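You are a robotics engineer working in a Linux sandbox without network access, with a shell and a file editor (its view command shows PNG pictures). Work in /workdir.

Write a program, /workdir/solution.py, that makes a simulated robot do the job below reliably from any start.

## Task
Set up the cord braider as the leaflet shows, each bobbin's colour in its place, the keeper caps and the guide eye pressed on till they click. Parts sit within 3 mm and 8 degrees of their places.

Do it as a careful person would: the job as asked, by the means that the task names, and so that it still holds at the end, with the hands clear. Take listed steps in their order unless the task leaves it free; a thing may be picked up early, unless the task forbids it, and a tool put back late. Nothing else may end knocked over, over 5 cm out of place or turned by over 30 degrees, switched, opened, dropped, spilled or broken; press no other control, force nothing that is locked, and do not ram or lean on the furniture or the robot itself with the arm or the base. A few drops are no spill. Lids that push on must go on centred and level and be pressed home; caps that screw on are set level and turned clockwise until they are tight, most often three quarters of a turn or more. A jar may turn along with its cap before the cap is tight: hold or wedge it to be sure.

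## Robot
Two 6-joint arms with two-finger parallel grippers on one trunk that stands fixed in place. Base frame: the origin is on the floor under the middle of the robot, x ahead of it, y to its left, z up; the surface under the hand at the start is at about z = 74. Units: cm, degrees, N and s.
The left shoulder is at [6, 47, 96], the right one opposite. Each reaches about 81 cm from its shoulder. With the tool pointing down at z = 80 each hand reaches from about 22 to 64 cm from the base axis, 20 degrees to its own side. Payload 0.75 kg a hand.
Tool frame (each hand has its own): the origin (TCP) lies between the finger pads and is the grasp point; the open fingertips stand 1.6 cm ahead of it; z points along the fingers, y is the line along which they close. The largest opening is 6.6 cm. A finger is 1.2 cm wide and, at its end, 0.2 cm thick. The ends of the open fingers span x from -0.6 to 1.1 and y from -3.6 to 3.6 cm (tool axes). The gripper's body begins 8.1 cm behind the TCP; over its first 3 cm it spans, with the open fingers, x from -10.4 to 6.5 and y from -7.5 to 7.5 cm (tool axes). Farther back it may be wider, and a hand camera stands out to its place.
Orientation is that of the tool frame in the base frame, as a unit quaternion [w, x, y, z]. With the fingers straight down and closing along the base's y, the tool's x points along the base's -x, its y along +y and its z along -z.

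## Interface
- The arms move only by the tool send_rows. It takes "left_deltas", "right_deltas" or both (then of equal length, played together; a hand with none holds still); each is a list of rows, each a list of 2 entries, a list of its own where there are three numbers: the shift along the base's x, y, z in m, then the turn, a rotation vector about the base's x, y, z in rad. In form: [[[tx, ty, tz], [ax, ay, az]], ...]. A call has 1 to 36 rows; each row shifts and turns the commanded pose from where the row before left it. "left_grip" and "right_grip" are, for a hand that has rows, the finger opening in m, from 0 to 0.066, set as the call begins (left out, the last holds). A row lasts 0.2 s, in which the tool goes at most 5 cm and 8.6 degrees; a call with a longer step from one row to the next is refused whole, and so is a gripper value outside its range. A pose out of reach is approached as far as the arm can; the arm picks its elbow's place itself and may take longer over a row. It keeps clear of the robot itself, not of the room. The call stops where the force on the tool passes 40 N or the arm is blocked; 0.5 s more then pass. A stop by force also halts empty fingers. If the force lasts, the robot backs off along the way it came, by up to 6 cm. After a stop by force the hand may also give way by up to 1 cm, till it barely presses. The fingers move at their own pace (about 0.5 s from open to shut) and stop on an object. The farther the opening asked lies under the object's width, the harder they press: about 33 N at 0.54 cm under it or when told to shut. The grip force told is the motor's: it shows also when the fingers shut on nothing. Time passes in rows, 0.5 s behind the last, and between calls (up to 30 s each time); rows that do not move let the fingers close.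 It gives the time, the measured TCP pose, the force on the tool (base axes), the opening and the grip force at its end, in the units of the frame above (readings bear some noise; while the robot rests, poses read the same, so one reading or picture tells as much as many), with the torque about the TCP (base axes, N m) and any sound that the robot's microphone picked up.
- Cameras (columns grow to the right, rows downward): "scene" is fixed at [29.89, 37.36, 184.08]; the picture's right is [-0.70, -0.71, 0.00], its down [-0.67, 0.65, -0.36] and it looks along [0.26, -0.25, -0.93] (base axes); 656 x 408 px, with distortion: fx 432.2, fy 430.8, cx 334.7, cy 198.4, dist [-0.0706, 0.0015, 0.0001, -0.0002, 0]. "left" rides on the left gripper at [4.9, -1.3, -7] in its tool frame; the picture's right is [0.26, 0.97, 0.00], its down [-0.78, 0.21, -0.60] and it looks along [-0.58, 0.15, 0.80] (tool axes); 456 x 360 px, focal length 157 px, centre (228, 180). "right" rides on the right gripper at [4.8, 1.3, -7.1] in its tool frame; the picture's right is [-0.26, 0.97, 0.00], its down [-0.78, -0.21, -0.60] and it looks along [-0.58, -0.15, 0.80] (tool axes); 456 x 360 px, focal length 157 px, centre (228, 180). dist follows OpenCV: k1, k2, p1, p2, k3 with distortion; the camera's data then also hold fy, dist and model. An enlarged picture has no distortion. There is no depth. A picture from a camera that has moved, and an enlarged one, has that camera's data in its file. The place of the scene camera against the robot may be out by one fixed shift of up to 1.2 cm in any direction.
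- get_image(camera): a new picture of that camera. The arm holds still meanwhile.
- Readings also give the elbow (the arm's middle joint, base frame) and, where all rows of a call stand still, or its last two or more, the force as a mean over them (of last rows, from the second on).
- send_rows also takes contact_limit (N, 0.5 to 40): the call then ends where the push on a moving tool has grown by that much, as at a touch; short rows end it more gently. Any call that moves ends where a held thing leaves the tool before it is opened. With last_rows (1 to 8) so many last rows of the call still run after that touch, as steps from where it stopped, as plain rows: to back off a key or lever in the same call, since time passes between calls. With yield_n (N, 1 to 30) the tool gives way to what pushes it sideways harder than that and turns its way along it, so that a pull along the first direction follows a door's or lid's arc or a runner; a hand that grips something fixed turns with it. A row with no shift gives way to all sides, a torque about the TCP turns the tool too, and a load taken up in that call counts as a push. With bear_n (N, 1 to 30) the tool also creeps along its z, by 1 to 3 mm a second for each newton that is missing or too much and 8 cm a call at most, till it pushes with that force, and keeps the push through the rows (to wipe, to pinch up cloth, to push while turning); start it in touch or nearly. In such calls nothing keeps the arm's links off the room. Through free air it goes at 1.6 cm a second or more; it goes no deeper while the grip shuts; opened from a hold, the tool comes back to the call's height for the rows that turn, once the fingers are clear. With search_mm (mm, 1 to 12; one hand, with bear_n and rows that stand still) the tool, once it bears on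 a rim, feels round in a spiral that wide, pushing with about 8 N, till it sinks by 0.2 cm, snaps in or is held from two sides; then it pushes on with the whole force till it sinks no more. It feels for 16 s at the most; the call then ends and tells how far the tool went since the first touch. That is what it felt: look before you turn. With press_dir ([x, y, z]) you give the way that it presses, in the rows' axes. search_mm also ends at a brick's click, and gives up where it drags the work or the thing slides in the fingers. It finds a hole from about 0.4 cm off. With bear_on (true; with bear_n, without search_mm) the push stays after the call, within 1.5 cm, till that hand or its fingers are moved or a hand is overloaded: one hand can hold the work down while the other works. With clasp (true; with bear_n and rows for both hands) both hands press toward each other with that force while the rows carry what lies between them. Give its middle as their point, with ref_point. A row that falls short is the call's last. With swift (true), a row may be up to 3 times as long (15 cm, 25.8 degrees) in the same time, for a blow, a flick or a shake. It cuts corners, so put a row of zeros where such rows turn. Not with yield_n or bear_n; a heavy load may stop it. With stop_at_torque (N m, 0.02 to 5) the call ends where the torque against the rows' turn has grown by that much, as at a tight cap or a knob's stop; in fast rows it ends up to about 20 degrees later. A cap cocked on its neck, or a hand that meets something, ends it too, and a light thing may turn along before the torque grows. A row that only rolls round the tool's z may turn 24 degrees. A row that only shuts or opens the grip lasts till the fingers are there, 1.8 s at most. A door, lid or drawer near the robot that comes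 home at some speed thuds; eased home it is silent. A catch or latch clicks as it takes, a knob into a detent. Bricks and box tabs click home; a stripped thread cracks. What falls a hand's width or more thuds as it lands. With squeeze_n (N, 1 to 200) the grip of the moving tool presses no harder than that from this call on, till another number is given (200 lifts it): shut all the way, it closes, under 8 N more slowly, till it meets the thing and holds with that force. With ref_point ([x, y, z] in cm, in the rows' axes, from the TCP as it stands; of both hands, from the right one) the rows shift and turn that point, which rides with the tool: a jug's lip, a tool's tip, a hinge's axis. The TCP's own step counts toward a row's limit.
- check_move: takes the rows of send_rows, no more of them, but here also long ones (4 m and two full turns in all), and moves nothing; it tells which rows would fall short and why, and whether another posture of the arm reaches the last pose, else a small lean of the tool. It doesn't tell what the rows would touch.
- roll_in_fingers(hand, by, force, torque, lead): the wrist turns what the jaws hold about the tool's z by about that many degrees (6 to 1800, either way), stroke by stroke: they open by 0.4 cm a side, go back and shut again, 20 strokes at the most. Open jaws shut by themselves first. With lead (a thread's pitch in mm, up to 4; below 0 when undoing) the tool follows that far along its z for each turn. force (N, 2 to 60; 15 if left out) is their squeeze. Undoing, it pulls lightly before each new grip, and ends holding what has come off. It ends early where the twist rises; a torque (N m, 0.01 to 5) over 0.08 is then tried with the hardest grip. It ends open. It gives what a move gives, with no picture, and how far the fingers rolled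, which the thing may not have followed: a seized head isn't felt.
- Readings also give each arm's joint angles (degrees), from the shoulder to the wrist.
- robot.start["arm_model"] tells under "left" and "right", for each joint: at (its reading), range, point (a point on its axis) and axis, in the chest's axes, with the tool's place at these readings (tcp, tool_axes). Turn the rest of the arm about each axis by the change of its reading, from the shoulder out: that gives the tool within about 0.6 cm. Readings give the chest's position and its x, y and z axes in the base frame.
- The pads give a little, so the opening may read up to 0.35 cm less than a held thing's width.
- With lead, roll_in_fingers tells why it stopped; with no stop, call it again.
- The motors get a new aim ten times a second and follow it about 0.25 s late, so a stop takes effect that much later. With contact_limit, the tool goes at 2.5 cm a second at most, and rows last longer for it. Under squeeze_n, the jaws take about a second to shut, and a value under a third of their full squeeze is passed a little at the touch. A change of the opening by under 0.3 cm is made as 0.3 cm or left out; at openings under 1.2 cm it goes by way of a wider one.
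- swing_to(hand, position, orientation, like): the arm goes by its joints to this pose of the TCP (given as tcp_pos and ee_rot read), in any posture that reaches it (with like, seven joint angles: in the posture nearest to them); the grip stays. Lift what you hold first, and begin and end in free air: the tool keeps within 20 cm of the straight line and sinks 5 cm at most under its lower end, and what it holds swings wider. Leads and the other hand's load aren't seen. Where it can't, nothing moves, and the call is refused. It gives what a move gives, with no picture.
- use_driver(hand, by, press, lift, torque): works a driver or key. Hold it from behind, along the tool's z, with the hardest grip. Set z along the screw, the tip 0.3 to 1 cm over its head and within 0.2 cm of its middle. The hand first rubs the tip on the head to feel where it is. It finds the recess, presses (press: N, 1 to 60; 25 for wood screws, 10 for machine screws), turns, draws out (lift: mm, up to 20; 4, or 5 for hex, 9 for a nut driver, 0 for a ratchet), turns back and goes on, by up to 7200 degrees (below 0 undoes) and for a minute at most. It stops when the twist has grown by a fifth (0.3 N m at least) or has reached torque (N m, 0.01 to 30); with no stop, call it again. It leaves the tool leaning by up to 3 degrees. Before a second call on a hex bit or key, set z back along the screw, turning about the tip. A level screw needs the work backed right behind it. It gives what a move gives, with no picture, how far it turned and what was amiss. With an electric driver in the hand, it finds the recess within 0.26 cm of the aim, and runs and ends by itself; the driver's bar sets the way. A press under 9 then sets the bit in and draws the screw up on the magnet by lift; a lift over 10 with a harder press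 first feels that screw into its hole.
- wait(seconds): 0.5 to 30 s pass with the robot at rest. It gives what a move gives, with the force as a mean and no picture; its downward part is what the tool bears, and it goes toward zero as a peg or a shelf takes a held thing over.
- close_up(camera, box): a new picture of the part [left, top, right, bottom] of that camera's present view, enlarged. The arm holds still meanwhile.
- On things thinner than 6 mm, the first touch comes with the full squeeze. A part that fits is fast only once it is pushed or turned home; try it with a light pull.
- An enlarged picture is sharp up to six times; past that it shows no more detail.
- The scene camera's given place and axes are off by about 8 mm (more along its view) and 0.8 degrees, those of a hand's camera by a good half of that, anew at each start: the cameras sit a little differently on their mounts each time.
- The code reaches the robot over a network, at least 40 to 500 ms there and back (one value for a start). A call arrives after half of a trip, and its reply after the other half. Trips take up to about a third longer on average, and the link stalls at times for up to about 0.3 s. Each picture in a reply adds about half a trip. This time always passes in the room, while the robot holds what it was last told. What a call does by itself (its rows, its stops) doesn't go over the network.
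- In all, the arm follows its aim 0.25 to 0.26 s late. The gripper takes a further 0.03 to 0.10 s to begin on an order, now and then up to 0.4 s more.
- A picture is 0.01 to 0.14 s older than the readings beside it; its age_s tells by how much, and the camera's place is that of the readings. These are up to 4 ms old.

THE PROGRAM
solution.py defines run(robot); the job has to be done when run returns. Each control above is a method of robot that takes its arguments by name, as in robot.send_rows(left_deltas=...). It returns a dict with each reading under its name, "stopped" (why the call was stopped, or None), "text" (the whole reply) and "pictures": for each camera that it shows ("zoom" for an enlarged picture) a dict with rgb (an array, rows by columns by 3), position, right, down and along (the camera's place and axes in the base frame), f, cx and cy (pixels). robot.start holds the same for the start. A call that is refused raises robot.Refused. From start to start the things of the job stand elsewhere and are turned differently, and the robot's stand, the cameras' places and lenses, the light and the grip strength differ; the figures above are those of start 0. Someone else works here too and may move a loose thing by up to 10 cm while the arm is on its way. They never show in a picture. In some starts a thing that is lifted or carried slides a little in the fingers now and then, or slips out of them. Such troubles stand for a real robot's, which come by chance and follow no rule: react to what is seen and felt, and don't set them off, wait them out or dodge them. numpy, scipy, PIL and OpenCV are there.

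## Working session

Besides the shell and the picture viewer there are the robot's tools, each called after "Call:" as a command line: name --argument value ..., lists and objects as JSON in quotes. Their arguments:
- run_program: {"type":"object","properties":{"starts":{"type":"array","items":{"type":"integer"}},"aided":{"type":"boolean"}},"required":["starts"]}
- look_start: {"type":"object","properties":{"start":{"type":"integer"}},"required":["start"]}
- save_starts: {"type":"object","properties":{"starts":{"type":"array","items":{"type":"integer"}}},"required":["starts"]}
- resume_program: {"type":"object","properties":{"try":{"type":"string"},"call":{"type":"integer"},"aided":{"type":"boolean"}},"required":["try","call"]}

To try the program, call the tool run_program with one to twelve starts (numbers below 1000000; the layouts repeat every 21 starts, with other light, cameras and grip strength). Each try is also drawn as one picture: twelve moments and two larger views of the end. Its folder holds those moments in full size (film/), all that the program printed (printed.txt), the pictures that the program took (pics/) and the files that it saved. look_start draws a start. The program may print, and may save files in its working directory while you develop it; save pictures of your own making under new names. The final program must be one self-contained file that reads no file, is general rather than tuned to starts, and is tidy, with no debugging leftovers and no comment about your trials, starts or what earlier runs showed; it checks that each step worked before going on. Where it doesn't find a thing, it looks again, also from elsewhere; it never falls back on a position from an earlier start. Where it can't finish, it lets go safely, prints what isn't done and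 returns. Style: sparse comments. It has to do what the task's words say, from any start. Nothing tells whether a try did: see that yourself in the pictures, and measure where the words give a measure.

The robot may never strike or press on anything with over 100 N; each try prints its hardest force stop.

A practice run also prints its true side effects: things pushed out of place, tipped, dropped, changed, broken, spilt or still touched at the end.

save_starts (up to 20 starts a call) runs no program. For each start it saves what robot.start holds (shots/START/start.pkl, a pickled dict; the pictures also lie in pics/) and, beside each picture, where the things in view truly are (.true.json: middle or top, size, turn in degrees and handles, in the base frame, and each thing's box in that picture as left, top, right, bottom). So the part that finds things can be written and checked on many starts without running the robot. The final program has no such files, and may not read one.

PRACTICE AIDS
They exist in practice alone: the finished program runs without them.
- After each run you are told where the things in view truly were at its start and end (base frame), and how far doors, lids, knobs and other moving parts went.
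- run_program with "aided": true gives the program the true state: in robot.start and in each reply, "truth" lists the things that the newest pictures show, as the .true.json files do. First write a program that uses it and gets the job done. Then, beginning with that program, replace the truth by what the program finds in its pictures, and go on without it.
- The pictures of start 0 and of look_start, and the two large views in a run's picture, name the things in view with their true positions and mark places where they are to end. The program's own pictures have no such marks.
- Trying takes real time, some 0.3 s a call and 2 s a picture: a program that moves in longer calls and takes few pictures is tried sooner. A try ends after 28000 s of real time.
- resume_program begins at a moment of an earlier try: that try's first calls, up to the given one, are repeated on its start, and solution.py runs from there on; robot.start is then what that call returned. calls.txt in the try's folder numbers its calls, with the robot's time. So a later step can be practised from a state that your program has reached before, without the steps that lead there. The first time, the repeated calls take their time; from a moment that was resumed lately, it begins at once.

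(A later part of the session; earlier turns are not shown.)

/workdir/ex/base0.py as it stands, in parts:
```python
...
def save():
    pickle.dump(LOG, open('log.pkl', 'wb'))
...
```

Call:
run_program --starts '[262,263,264,265,266,267,268,269,270,271,272]'

```text
start 262: the program ran to its end; ended at 1530 s after 670 calls; force stops 0; side effects: none; picture: runs/041_start262/film.png
truly, at the start (base frame, cm): bobbin carrier middle [34.8, 28.1, 75.2], turned 4.0 degrees; red cord bobbin middle [36.4, -37.2, 76.6], turned -102.0 degrees; bobbin carrier middle [62.3, 30.9, 78.7], turned 90.0 degrees; gold cord bobbin middle [64.1, -20.9, 76.6], turned -133.0 degrees; bobbin carrier middle [29.5, -4.6, 78.7], turned 156.0 degrees; red cord bobbin middle [32.7, -23.9, 76.6], turned 149.0 degrees; bobbin carrier middle [47.3, 8.3, 78.7], turned 131.0 degrees; blue cord bobbin middle [62.8, -55.2, 76.6], turned 57.0 degrees; guide arch middle [60.4, 13.0, 81.4], turned -75.0 degrees; hand crank middle [63.5, -42.0, 78.5], turned -71.0 degrees; keeper cap middle [36.8, -49.6, 74.7], turned -65.0 degrees; keeper cap middle [32.0, -50.0, 74.7], turned 146.0 degrees; keeper cap middle [48.6, -39.4, 74.7], turned 58.0 degrees; keeper cap middle [50.7, -34.6, 74.7], turned -82.0 degrees; ceramic guide eye middle [48.3, -29.8, 75.2], turned 178.0 degrees; carrier holder middle [35.9, 15.3, 75.1], turned -89.0 degrees
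truly, at the end (base frame, cm): bobbin carrier middle [44.5, -12.4, 81.8], turned -124.0 degrees; red cord bobbin middle [44.4, -3.6, 82.8], turned -142.0 degrees; bobbin carrier middle [53.3, -3.6, 81.8], turned 81.0 degrees; gold cord bobbin middle [44.6, -12.3, 82.8], turned -92.0 degrees; bobbin carrier middle [53.3, -12.4, 81.8], turned 168.0 degrees; red cord bobbin middle [53.3, -12.4, 82.8], turned 108.0 degrees; bobbin carrier middle [44.5, -3.6, 81.8], turned 150.0 degrees; blue cord bobbin middle [53.3, -3.6, 82.8], turned 115.0 degrees; guide arch middle [48.9, -8.0, 85.5], turned -90.0 degrees; hand crank middle [46.5, -24.4, 80.4], turned 180.0 degrees; keeper cap middle [44.5, -3.6, 86.2], turned -82.0 degrees; keeper cap middle [44.5, -12.4, 86.2], turned -96.0 degrees; keeper cap middle [53.3, -12.4, 86.2], turned 71.0 degrees; keeper cap middle [53.3, -3.6, 86.2], turned -24.0 degrees; ceramic guide eye middle [48.9, -8.0, 92.4], turned 36.0 degrees
Setback: the left hand fell short.
Setback: the gold bobbin is not where it was.
Setback: the crank slipped out of the fingers.
The braider is set up.

start 263: the program ran to its end; ended at 1294 s after 592 calls; force stops 0; side effects: none; picture: runs/041_start263/film.png
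truly, at the start (base frame, cm): bobbin carrier middle [29.4, 11.5, 78.7], turned -66.0 degrees; red cord bobbin middle [23.9, -34.2, 76.6], turned -72.0 degrees; bobbin carrier middle [60.5, 5.5, 78.7], turned -121.0 degrees; gold cord bobbin middle [64.4, -11.2, 76.6], turned 154.0 degrees; bobbin carrier middle [61.4, 11.5, 78.7], turned -96.0 degrees; red cord bobbin middle [33.7, -37.4, 76.6], turned 92.0 degrees; bobbin carrier middle [61.0, 17.2, 78.7], turned -15.0 degrees; blue cord bobbin middle [44.0, -48.4, 76.6], turned -141.0 degrees; guide arch middle [60.9, 33.1, 81.4], turned -97.0 degrees; hand crank middle [54.9, -28.5, 78.5], turned -91.0 degrees; keeper cap middle [67.0, -25.4, 74.7], turned 161.0 degrees; keeper cap middle [35.1, -31.1, 74.7], turned -58.0 degrees; keeper cap middle [55.5, -38.8, 74.7], turned 157.0 degrees; keeper cap middle [27.0, -12.3, 74.7], turned -115.0 degrees; ceramic guide eye middle [36.7, -23.0, 74.9], turned -162.0 degrees; crank holder middle [54.9, -27.5, 75.8], turned -91.0 degrees
truly, at the end (base frame, cm): red cord bobbin middle [53.3, -2.3, 82.8], turned -142.0 degrees; gold cord bobbin middle [44.5, -2.3, 82.8], turned -176.0 degrees; bobbin carrier middle [44.5, -2.4, 81.8], turned -123.0 degrees; red cord bobbin middle [44.5, 6.4, 82.8], turned 51.0 degrees; bobbin carrier middle [44.5, 6.4, 81.8], turned -132.0 degrees; blue cord bobbin middle [53.2, 6.4, 82.8], turned -130.0 degrees; guide arch middle [48.9, 2.0, 85.5], turned -90.0 degrees; hand crank middle [46.5, -14.4, 80.4], turned 180.0 degrees; keeper cap middle [44.5, 6.4, 86.2], turned 172.0 degrees; keeper cap middle [44.5, -2.4, 86.2], turned -87.0 degrees; keeper cap middle [53.3, -2.4, 86.2], turned 155.0 degrees; keeper cap middle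 [53.2, 6.4, 86.2], turned -74.0 degrees; ceramic guide eye middle [48.9, 2.0, 92.4], turned -27.0 degrees
Setback: the guide eye is not where it was.
The braider is set up.

start 264: the program ran to its end; ended at 1715 s after 781 calls; force stops 0; side effects: none; picture: runs/041_start264/film.png
truly, at the start (base frame, cm): bobbin carrier middle [30.5, 26.2, 78.7], turned -84.0 degrees; red cord bobbin middle [38.9, -3.4, 76.6], turned 21.0 degrees; bobbin carrier middle [47.7, 34.6, 78.7], turned 103.0 degrees; gold cord bobbin middle [60.4, 14.8, 76.6], turned -62.0 degrees; bobbin carrier middle [55.8, 53.5, 77.4], turned 161.0 degrees; red cord bobbin middle [34.1, 3.6, 76.6], turned 124.0 degrees; bobbin carrier middle [33.6, 36.9, 78.7], turned -52.0 degrees; blue cord bobbin middle [62.2, 5.1, 76.6], turned 177.0 degrees; guide arch middle [62.0, 44.2, 81.4], turned -76.0 degrees; hand crank middle [58.1, -12.3, 78.5], turned -105.0 degrees; keeper cap middle [53.2, -26.1, 74.7], turned -48.0 degrees; keeper cap middle [49.0, -2.5, 74.7], turned -62.0 degrees; keeper cap middle [41.9, -17.7, 74.7], turned -44.0 degrees; keeper cap middle [22.6, -6.0, 74.7], turned 7.0 degrees; ceramic guide eye middle [44.7, -16.8, 74.9], turned -127.0 degrees; carrier holder middle [45.7, 51.4, 75.1], turned -88.0 degrees
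truly, at the end (base frame, cm): bobbin carrier middle [53.3, 26.4, 81.8], turned -94.0 degrees; red cord bobbin middle [44.5, 26.5, 82.8], turned 40.0 degrees; bobbin carrier middle [53.3, 17.6, 81.8], turned -176.0 degrees; gold cord bobbin middle [44.5, 17.6, 82.8], turned -82.0 degrees; bobbin carrier middle [44.5, 17.6, 81.8], turned -150.0 degrees; red cord bobbin middle [53.3, 17.7, 82.8], turned -178.0 degrees; bobbin carrier middle [44.5, 26.4, 81.8], turned -152.0 degrees; blue cord bobbin middle [53.3, 26.4, 82.8], turned 128.0 degrees; guide arch middle [48.9, 22.0, 85.5], turned -90.0 degrees; hand crank middle [46.5, 5.6, 80.4], turned 180.0 degrees; keeper cap middle [44.5, 17.6, 86.2], turned 72.0 degrees; keeper cap middle [53.3, 26.4, 86.2], turned -41.0 degrees; keeper cap middle [44.5, 26.4, 86.2], turned 77.0 degrees; keeper cap middle [53.3, 17.6, 86.2], turned 169.0 degrees; ceramic guide eye middle [48.9, 22.0, 92.4], turned -138.0 degrees; carrier holder middle [45.7, 51.4, 75.1], turned -88.0 degrees
Setback: the crank cannot be brought to its place as it is held.
Setback: the crank cannot be brought to its place as it is held.
The braider is set up.

start 265: the program ran to its end; ended at 1540 s after 606 calls; force stops 0; side effects: none; picture: runs/041_start265/film.png
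truly, at the start (base frame, cm): bobbin carrier middle [29.3, 6.3, 78.7], turned 4.0 degrees; red cord bobbin middle [66.3, -36.1, 76.6], turned 178.0 degrees; bobbin carrier middle [65.6, 12.4, 78.7], turned -119.0 degrees; gold cord bobbin middle [50.5, -29.6, 76.6], turned -66.0 degrees; bobbin carrier middle [27.6, 17.6, 78.7], turned 95.0 degrees; red cord bobbin middle [30.1, -38.3, 76.6], turned 148.0 degrees; bobbin carrier middle [55.2, 38.3, 78.7], turned -18.0 degrees; blue cord bobbin middle [48.8, -44.4, 76.6], turned 113.0 degrees; guide arch middle [63.6, 32.9, 81.4], turned -78.0 degrees; hand crank middle [57.7, -31.3, 78.5], turned -90.0 degrees; keeper cap middle [31.1, -13.2, 74.7], turned -101.0 degrees; keeper cap middle [33.8, -22.5, 74.7], turned -57.0 degrees; keeper cap middle [29.9, -26.9, 74.7], turned 83.0 degrees; keeper cap middle [29.2, -31.3, 74.7], turned 12.0 degrees; ceramic guide eye middle [34.9, -29.5, 74.9], turned -31.0 degrees; carrier holder middle [45.2, 29.0, 75.1], turned -90.0 degrees
truly, at the end (base frame, cm): bobbin carrier middle [44.5, -2.4, 81.8], turned -20.0 degrees; red cord bobbin middle [44.6, 6.4, 82.8], turned 158.0 degrees; bobbin carrier middle [53.3, -2.4, 81.8], turned -168.0 degrees; gold cord bobbin middle [44.5, -2.5, 82.8], turned 34.0 degrees; bobbin carrier middle [44.5, 6.4, 81.8], turned 177.0 degrees; red cord bobbin middle [53.3, -2.4, 82.8], turned 97.0 degrees; bobbin carrier middle [53.3, 6.4, 81.8], turned -79.0 degrees; blue cord bobbin middle [53.3, 6.5, 82.8], turned 111.0 degrees; guide arch middle [48.9, 2.0, 85.5], turned -90.0 degrees; hand crank middle [46.5, -14.4, 80.4], turned -180.0 degrees; keeper cap middle [53.3, 6.4, 86.2], turned -91.0 degrees; keeper cap middle [53.3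, -2.4, 86.2], turned -7.0 degrees; keeper cap middle [44.5, -2.4, 86.2], turned 157.0 degrees; keeper cap middle [44.5, 6.4, 86.2], turned -46.0 degrees; ceramic guide eye middle [48.9, 2.0, 92.4], turned -91.0 degrees
Setback: the blue bobbin is not where it was.
The braider is set up.

start 266: the program ran to its end; ended at 1315 s after 578 calls; force stops 0; side effects: none; picture: runs/041_start266/film.png
truly, at the start (base frame, cm): bobbin carrier middle [34.2, 30.0, 78.7], turned -134.0 degrees; red cord bobbin middle [64.5, -4.8, 76.6], turned 94.0 degrees; bobbin carrier middle [65.3, 8.6, 78.7], turned -23.0 degrees; gold cord bobbin middle [69.1, -32.9, 76.6], turned 152.0 degrees; bobbin carrier middle [35.6, 12.6, 78.7], turned 122.0 degrees; red cord bobbin middle [38.8, -27.7, 76.6], turned -35.0 degrees; bobbin carrier middle [28.5, 42.4, 78.7], turned -45.0 degrees; blue cord bobbin middle [46.5, -48.1, 76.6], turned 7.0 degrees; guide arch middle [58.9, 29.5, 81.4], turned -73.0 degrees; hand crank middle [54.7, -28.3, 78.5], turned -78.0 degrees; keeper cap middle [50.1, -43.2, 74.7], turned 177.0 degrees; keeper cap middle [47.2, -54.3, 74.7], turned -32.0 degrees; keeper cap middle [36.8, -17.0, 74.7], turned 46.0 degrees; keeper cap middle [64.2, -16.0, 74.7], turned 54.0 degrees; ceramic guide eye middle [43.5, -13.2, 75.9], turned -7.0 degrees; carrier holder middle [45.2, 29.0, 75.1], turned -90.0 degrees
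truly, at the end (base frame, cm): bobbin carrier middle [44.5, -2.4, 81.8], turned -100.0 degrees; red cord bobbin middle [44.5, 6.5, 82.8], turned 54.0 degrees; bobbin carrier middle [53.3, -2.4, 81.8], turned -73.0 degrees; gold cord bobbin middle [44.6, -2.4, 82.8], turned -166.0 degrees; bobbin carrier middle [53.3, 6.4, 81.8], turned 146.0 degrees; red cord bobbin middle [53.4, -2.4, 82.8], turned -74.0 degrees; bobbin carrier middle [44.5, 6.4, 81.8], turned -135.0 degrees; blue cord bobbin middle [53.3, 6.4, 82.8], turned 148.0 degrees; guide arch middle [48.9, 2.0, 85.5], turned -90.0 degrees; hand crank middle [46.5, -14.4, 80.4], turned -180.0 degrees; keeper cap middle [44.5, 6.5, 86.2], turned -178.0 degrees; keeper cap middle [44.5, -2.4, 86.2], turned 10.0 degrees; keeper cap middle [53.3, -2.4, 86.2], turned 7.0 degrees; keeper cap middle [53.3, 6.4, 86.2], turned 96.0 degrees; ceramic guide eye middle [48.9, 2.0, 92.4], turned 33.0 degrees
The braider is set up.

start 267: the program ran to its end; ended at 1566 s after 667 calls; force stops 0; side effects: none; picture: runs/041_start267/film.png
truly, at the start (base frame, cm): bobbin carrier middle [62.9, 14.7, 78.7], turned 149.0 degrees; red cord bobbin middle [62.7, -9.8, 76.6], turned 74.0 degrees; bobbin carrier middle [71.6, 39.8, 78.7], turned -168.0 degrees; gold cord bobbin middle [32.8, -41.6, 76.6], turned -91.0 degrees; bobbin carrier middle [33.5, 26.9, 78.7], turned -55.0 degrees; red cord bobbin middle [37.0, 0.9, 76.6], turned 83.0 degrees; bobbin carrier middle [40.8, 47.1, 78.7], turned -95.0 degrees; blue cord bobbin middle [50.4, -20.0, 76.6], turned 155.0 degrees; guide arch middle [58.9, 36.9, 81.4], turned -87.0 degrees; hand crank middle [63.0, -23.9, 78.5], turned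 -89.0 degrees; keeper cap middle [51.2, -28.7, 74.7], turned -111.0 degrees; keeper cap middle [45.2, -31.9, 74.7], turned 60.0 degrees; keeper cap middle [39.7, -24.2, 74.7], turned 78.0 degrees; keeper cap middle [46.2, -44.2, 74.7], turned -117.0 degrees; ceramic guide eye middle [42.3, -17.3, 74.9], turned -159.0 degrees; carrier holder middle [45.2, 34.0, 75.1], turned -90.0 degrees
truly, at the end (base frame, cm): bobbin carrier middle [53.3, 2.6, 81.8], turned 119.0 degrees; red cord bobbin middle [53.3, 2.6, 82.8], turned 85.0 degrees; bobbin carrier middle [53.3, 11.4, 81.8], turned -178.0 degrees; gold cord bobbin middle [44.5, 2.5, 82.8], turned 8.0 degrees; bobbin carrier middle [44.5, 2.6, 81.8], turned -63.0 degrees; red cord bobbin middle [44.5, 11.3, 82.8], turned 43.0 degrees; bobbin carrier middle [44.5, 11.4, 81.8], turned -24.0 degrees; blue cord bobbin middle [53.2, 11.4, 82.8], turned -106.0 degrees; guide arch middle [48.9, 7.0, 85.5], turned -90.0 degrees; hand crank middle [46.5, -9.4, 80.4], turned 180.0 degrees; keeper cap middle [53.3, 2.6, 86.2], turned -21.0 degrees; keeper cap middle [44.5, 11.4, 86.2], turned 81.0 degrees; keeper cap middle [44.5, 2.6, 86.2], turned 138.0 degrees; keeper cap middle [53.3, 11.4, 86.2], turned -37.0 degrees; ceramic guide eye middle [48.9, 7.0, 92.4], turned -139.0 degrees
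Setback: the keeper cap is not where it was.
The braider is set up.

start 268: the program ran to its end; ended at 1415 s after 625 calls; force stops 0; side effects: none; picture: runs/041_start268/film.png
truly, at the start (base frame, cm): bobbin carrier middle [34.9, 30.3, 78.7], turned -66.0 degrees; red cord bobbin middle [37.7, -20.6, 76.6], turned 129.0 degrees; bobbin carrier middle [39.1, 19.4, 78.7], turned 172.0 degrees; gold cord bobbin middle [33.1, -5.1, 76.6], turned -79.0 degrees; bobbin carrier middle [57.2, 14.4, 78.7], turned -1.0 degrees; red cord bobbin middle [63.3, -8.7, 76.6], turned -72.0 degrees; bobbin carrier middle [58.5, 4.0, 78.7], turned 48.0 degrees; blue cord bobbin middle [34.6, -27.2, 76.6], turned -102.0 degrees; guide arch middle [60.6, 30.2, 81.4], turned -97.0 degrees; hand crank middle [59.1, -35.8, 78.5], turned -77.0 degrees; keeper cap middle [46.5, -36.7, 74.7], turned 110.0 degrees; keeper cap middle [63.6, -17.2, 74.7], turned -140.0 degrees; keeper cap middle [40.5, -36.0, 74.7], turned -53.0 degrees; keeper cap middle [58.8, -23.3, 74.7], turned 179.0 degrees; ceramic guide eye middle [32.7, -12.1, 74.9], turned 86.0 degrees; carrier holder middle [45.2, 29.0, 75.1], turned -90.0 degrees
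truly, at the end (base frame, cm): bobbin carrier middle [44.5, 6.4, 81.8], turned -87.0 degrees; red cord bobbin middle [53.3, -2.3, 82.8], turned 88.0 degrees; bobbin carrier middle [44.5, -2.3, 81.8], turned -169.0 degrees; gold cord bobbin middle [44.5, -2.3, 82.8], turned -110.0 degrees; bobbin carrier middle [53.3, 6.4, 81.8], turned -60.0 degrees; red cord bobbin middle [44.6, 6.5, 82.8], turned -52.0 degrees; bobbin carrier middle [53.3, -2.3, 81.8], turned -14.0 degrees; blue cord bobbin middle [53.3, 6.5, 82.8], turned -154.0 degrees; guide arch middle [48.9, 2.0, 85.5], turned -90.0 degrees; hand crank middle [46.5, -14.4, 80.4], turned -180.0 degrees; keeper cap middle [44.5, 6.4, 86.2], turned 100.0 degrees; keeper cap middle [53.3, 6.4, 86.2], turned -56.0 degrees; keeper cap middle [44.5, -2.3, 86.2], turned -54.0 degrees; keeper cap middle [53.3, -2.3, 86.2], turned 167.0 degrees; ceramic guide eye middle [48.9, 2.0, 92.4], turned 115.0 degrees
The braider is set up.

start 269: the program ran to its end; ended at 1398 s after 664 calls; force stops 0; side effects: none; picture: runs/041_start269/film.png
truly, at the start (base frame, cm): bobbin carrier middle [48.5, 19.8, 78.7], turned 140.0 degrees; red cord bobbin middle [36.8, -36.4, 76.6], turned 59.0 degrees; bobbin carrier middle [34.3, 23.6, 78.7], turned 77.0 degrees; gold cord bobbin middle [59.6, -37.1, 76.6], turned 156.0 degrees; bobbin carrier middle [54.1, 23.3, 78.7], turned -91.0 degrees; red cord bobbin middle [70.4, -23.9, 76.6], turned -22.0 degrees; bobbin carrier middle [69.8, 35.4, 78.7], turned -42.0 degrees; blue cord bobbin middle [51.8, -50.0, 76.6], turned 121.0 degrees; guide arch middle [61.5, 34.5, 81.4], turned -89.0 degrees; hand crank middle [62.7, -26.3, 78.5], turned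 -90.0 degrees; keeper cap middle [52.7, -29.7, 74.7], turned 152.0 degrees; keeper cap middle [34.2, -8.7, 74.7], turned 130.0 degrees; keeper cap middle [52.1, -16.4, 74.7], turned 39.0 degrees; keeper cap middle [56.5, -18.5, 74.7], turned 40.0 degrees; ceramic guide eye middle [54.2, -34.3, 74.9], turned -85.0 degrees
truly, at the end (base frame, cm): bobbin carrier middle [49.5, 2.6, 81.8], turned -170.0 degrees; red cord bobbin middle [49.4, 11.5, 82.8], turned 19.0 degrees; bobbin carrier middle [49.5, 11.4, 81.8], turned 27.0 degrees; gold cord bobbin middle [49.5, 2.6, 82.8], turned 166.0 degrees; red cord bobbin middle [58.3, 2.6, 82.8], turned -41.0 degrees; blue cord bobbin middle [58.3, 11.4, 82.8], turned -169.0 degrees; guide arch middle [53.9, 7.0, 85.5], turned -90.0 degrees; hand crank middle [51.5, -9.4, 80.4], turned -180.0 degrees; keeper cap middle [49.5, 11.4, 86.2], turned -107.0 degrees; keeper cap middle [58.3, 11.5, 86.2], turned 177.0 degrees; keeper cap middle [58.3, 2.6, 86.2], turned -39.0 degrees; keeper cap middle [49.5, 2.6, 86.2], turned 30.0 degrees; ceramic guide eye middle [53.9, 7.0, 92.4], turned 15.0 degrees
The braider is set up.

start 270: the program ran to its end; ended at 1209 s after 527 calls; force stops 0; side effects: none; picture: runs/041_start270/film.png
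truly, at the start (base frame, cm): bobbin carrier middle [31.5, 28.5, 78.7], turned -145.0 degrees; red cord bobbin middle [44.2, -44.3, 76.6], turned -86.0 degrees; bobbin carrier middle [30.2, 13.0, 78.7], turned -148.0 degrees; gold cord bobbin middle [32.9, -30.7, 76.6], turned 151.0 degrees; bobbin carrier middle [41.6, 36.1, 78.7], turned 70.0 degrees; red cord bobbin middle [38.3, -60.8, 76.6], turned 169.0 degrees; bobbin carrier middle [33.6, 5.2, 78.7], turned -102.0 degrees; blue cord bobbin middle [33.6, -14.3, 76.6], turned 152.0 degrees; guide arch middle [61.7, 20.5, 81.4], turned -116.0 degrees; hand crank middle [55.4, -44.2, 78.5], turned -117.0 degrees; keeper cap middle [59.6, -21.2, 74.7], turned 159.0 degrees; keeper cap middle [61.2, -30.3, 74.7], turned -164.0 degrees; keeper cap middle [44.1, -38.0, 74.7], turned 159.0 degrees; keeper cap middle [72.0, -34.3, 74.7], turned 118.0 degrees; ceramic guide eye middle [59.8, -45.0, 74.9], turned -7.0 degrees; carrier holder middle [45.2, 19.0, 75.1], turned -90.0 degrees
truly, at the end (base frame, cm): bobbin carrier middle [53.3, -3.6, 81.8], turned 38.0 degrees; red cord bobbin middle [53.2, -12.3, 82.8], turned -87.0 degrees; bobbin carrier middle [44.5, -12.4, 81.8], turned 160.0 degrees; gold cord bobbin middle [44.6, -12.3, 82.8], turned 141.0 degrees; bobbin carrier middle [44.5, -3.6, 81.8], turned 8.0 degrees; red cord bobbin middle [44.5, -3.7, 82.8], turned -85.0 degrees; bobbin carrier middle [53.3, -12.4, 81.8], turned -174.0 degrees; blue cord bobbin middle [53.3, -3.6, 82.8], turned 179.0 degrees; guide arch middle [48.9, -8.0, 85.5], turned -90.0 degrees; hand crank middle [46.5, -24.4, 80.4], turned -180.0 degrees; keeper cap middle [53.3, -12.4, 86.2], turned -163.0 degrees; keeper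 cap middle [44.5, -3.6, 86.2], turned -76.0 degrees; keeper cap middle [44.5, -12.4, 86.2], turned -153.0 degrees; keeper cap middle [53.3, -3.6, 86.2], turned 138.0 degrees; ceramic guide eye middle [48.9, -8.0, 92.4], turned 52.0 degrees
The braider is set up.

start 271: the program ran to its end; ended at 1403 s after 644 calls; force stops 0; side effects: none; picture: runs/041_start271/film.png
truly, at the start (base frame, cm): bobbin carrier middle [57.6, 17.2, 78.7], turned 172.0 degrees; red cord bobbin middle [43.0, -40.2, 76.6], turned 43.0 degrees; bobbin carrier middle [45.9, 19.5, 78.7], turned 24.0 degrees; gold cord bobbin middle [33.6, -6.7, 76.6], turned -156.0 degrees; bobbin carrier middle [64.4, 26.2, 78.7], turned -158.0 degrees; red cord bobbin middle [47.4, -28.2, 76.6], turned 155.0 degrees; bobbin carrier middle [27.6, 4.8, 78.7], turned 178.0 degrees; blue cord bobbin middle [65.8, -18.9, 76.6], turned -54.0 degrees; guide arch middle [56.2, 34.1, 81.4], turned -92.0 degrees; hand crank middle [63.5, -35.1, 78.5], turned -57.0 degrees; keeper cap middle [46.2, -53.0, 74.7], turned -68.0 degrees; keeper cap middle [34.4, -32.8, 74.7], turned -5.0 degrees; keeper cap middle [67.6, -31.1, 74.7], turned 64.0 degrees; keeper cap middle [27.3, -36.8, 74.7], turned 107.0 degrees; ceramic guide eye middle [65.5, -29.6, 74.9], turned 71.0 degrees; carrier holder middle [45.2, 29.0, 75.1], turned -90.0 degrees
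truly, at the end (base frame, cm): bobbin carrier middle [44.5, -2.4, 81.8], turned 83.0 degrees; red cord bobbin middle [53.2, -2.5, 82.8], turned 121.0 degrees; bobbin carrier middle [53.3, 6.4, 81.8], turned 34.0 degrees; gold cord bobbin middle [44.5, -2.5, 82.8], turned -177.0 degrees; bobbin carrier middle [44.5, 6.4, 81.8], turned 50.0 degrees; red cord bobbin middle [44.4, 6.4, 82.8], turned -136.0 degrees; bobbin carrier middle [53.3, -2.4, 81.8], turned 116.0 degrees; blue cord bobbin middle [53.3, 6.5, 82.8], turned -44.0 degrees; guide arch middle [48.9, 2.0, 85.5], turned 90.0 degrees; hand crank middle [46.5, -14.4, 80.4], turned -180.0 degrees; keeper cap middle [44.5, 6.4, 86.2], turned 48.0 degrees; keeper cap middle [53.3, 6.4, 86.2], turned 106.0 degrees; keeper cap middle [44.5, -2.4, 86.2], turned 103.0 degrees; keeper cap middle [53.3, -2.4, 86.2], turned 4.0 degrees; ceramic guide eye middle [48.9, 2.0, 92.4], turned 176.0 degrees
Setback: the carrier slipped out of the fingers.
The braider is set up.

start 272: the program ran to its end; ended at 1557 s after 647 calls; force stops 0; side effects: none; picture: runs/041_start272/film.png
truly, at the start (base frame, cm): bobbin carrier middle [73.2, 42.1, 78.7], turned -56.0 degrees; red cord bobbin middle [34.2, -25.0, 76.6], turned -76.0 degrees; bobbin carrier middle [63.0, 10.7, 78.7], turned -16.0 degrees; gold cord bobbin middle [41.2, -38.3, 76.6], turned 82.0 degrees; bobbin carrier middle [39.0, 13.5, 78.7], turned -105.0 degrees; red cord bobbin middle [51.0, -36.6, 76.6], turned -154.0 degrees; bobbin carrier middle [32.3, 36.0, 78.7], turned -6.0 degrees; blue cord bobbin middle [33.9, -3.4, 76.6], turned 36.0 degrees; guide arch middle [55.6, 33.0, 81.4], turned -89.0 degrees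; hand crank middle [61.0, -28.9, 78.5], turned -91.0 degrees; keeper cap middle [50.3, -50.6, 74.7], turned 164.0 degrees; keeper cap middle [46.4, -19.6, 74.7], turned -106.0 degrees; keeper cap middle [52.7, -22.4, 74.7], turned 117.0 degrees; keeper cap middle [61.0, -15.6, 74.7], turned 19.0 degrees; ceramic guide eye middle [56.8, -14.9, 74.9], turned -91.0 degrees; carrier holder middle [45.2, 34.0, 75.1], turned -90.0 degrees
truly, at the end (base frame, cm): bobbin carrier middle [53.3, 11.4, 81.8], turned -84.0 degrees; red cord bobbin middle [44.5, 11.5, 82.8], turned -140.0 degrees; bobbin carrier middle [53.3, 2.6, 81.8], turned -65.0 degrees; gold cord bobbin middle [44.4, 2.5, 82.8], turned 72.0 degrees; bobbin carrier middle [44.5, 2.6, 81.8], turned -154.0 degrees; red cord bobbin middle [53.3, 2.6, 82.8], turned 155.0 degrees; bobbin carrier middle [44.5, 11.4, 81.8], turned -79.0 degrees; blue cord bobbin middle [53.3, 11.4, 82.8], turned 87.0 degrees; guide arch middle [48.9, 7.0, 85.5], turned -90.0 degrees; hand crank middle [46.5, -9.4, 80.4], turned 180.0 degrees; keeper cap middle [53.3, 11.4, 86.2], turned -21.0 degrees; keeper cap middle [44.5, 2.6, 86.2], turned -115.0 degrees; keeper cap middle [53.3, 2.6, 86.2], turned 101.0 degrees; keeper cap middle [44.5, 11.4, 86.2], turned 18.0 degrees; ceramic guide eye middle [48.9, 7.0, 92.4], turned -61.0 degrees
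The braider is set up.
```

View /workdir/runs/041_start269/film.png

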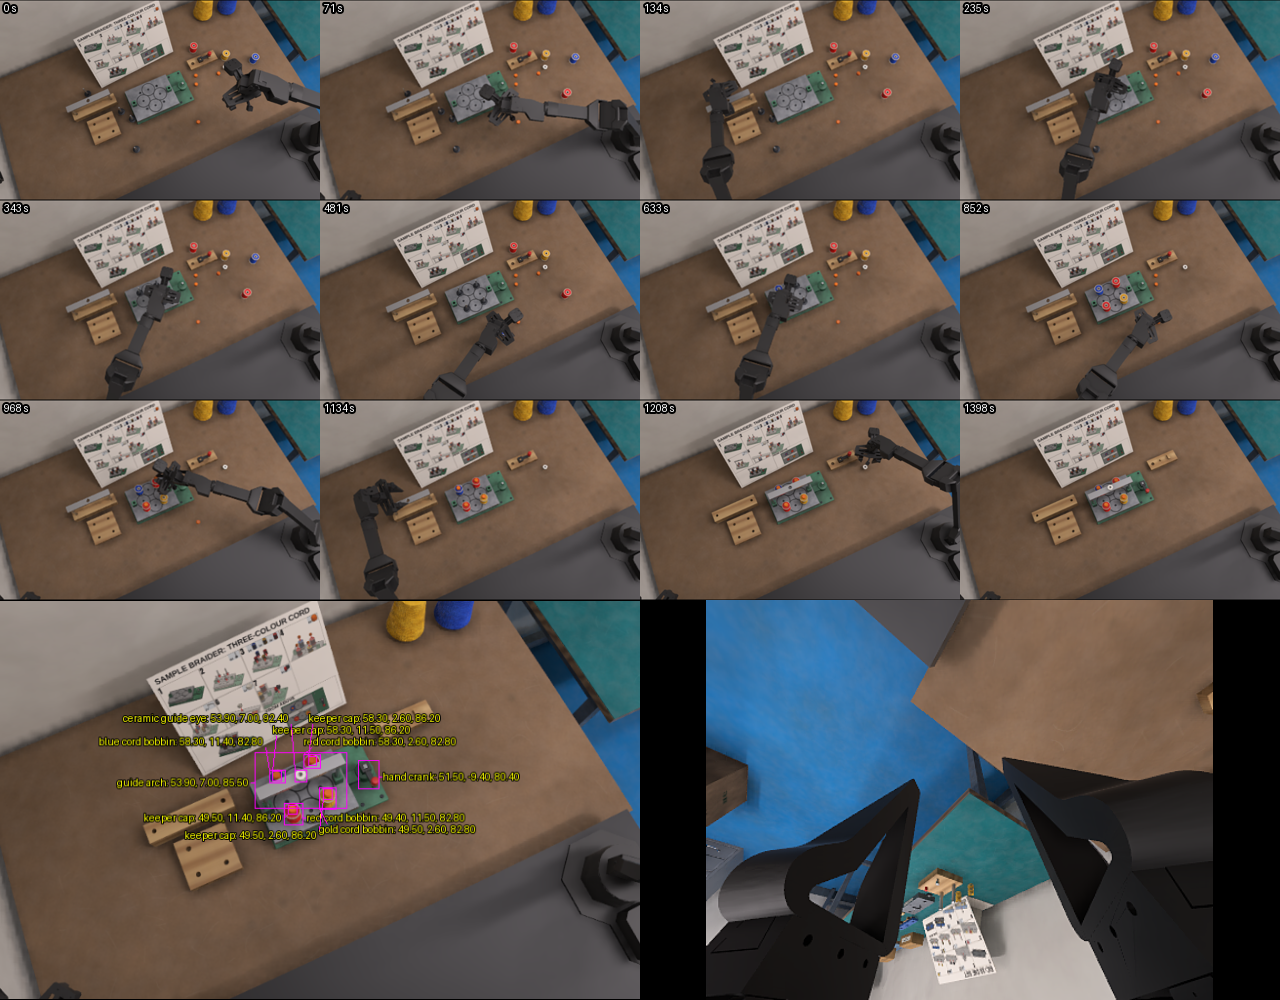

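```bash
cd /workdir; for s in 262 263 264 265 266 267 268 269 270 271 272; do d=runs/041_start$s; echo $s $(ls $d | tr '\n' ' ') ; done | head -3; head -5 runs/041_start263/calls.txt; tail -3 runs/041_start263/calls.txt; ls runs/041_start263/pics | tail -4; ls runs/041_start263/film
```

```text
262 calls.txt film film.png pics printed.txt solution.py
263 calls.txt film film.png pics printed.txt solution.py
264 calls.txt film film.png pics printed.txt solution.py
1 2.0 s send_rows
2 5.6 s send_rows
3 6.4 s swing_to
4 7.2 s swing_to
5 7.2 s get_image
590 1293.2 s send_rows
591 1294.2 s send_rows
592 1294.3 s close_up
629_zoom.json
629_zoom.png
632_zoom.json
632_zoom.png
00_0s.png
01_54s.png
02_125s.png
03_200s.png
04_312s.png
05_435s.png
06_625s.png
07_792s.png
08_956s.png
09_1029s.png
10_1138s.png
11_1294s.png
```

```bash
cd /workdir; python - <<'E'
from PIL import Image, ImageDraw
import glob
ims=[]
for s in range(262,273):
    f=sorted(glob.glob(f'runs/041_start{s}/pics/*_zoom.png'))[-1]
    im=Image.open(f).convert('RGB').resize((440,274)); ImageDraw.Draw(im).text((4,4),str(s),fill='yellow'); ims.append(im)
M=Image.new('RGB',(440*3,274*4))
for i,im in enumerate(ims): M.paste(im,((i%3)*440,(i//3)*274))
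M.save('m.png')
E
```

```text
(no output)
```

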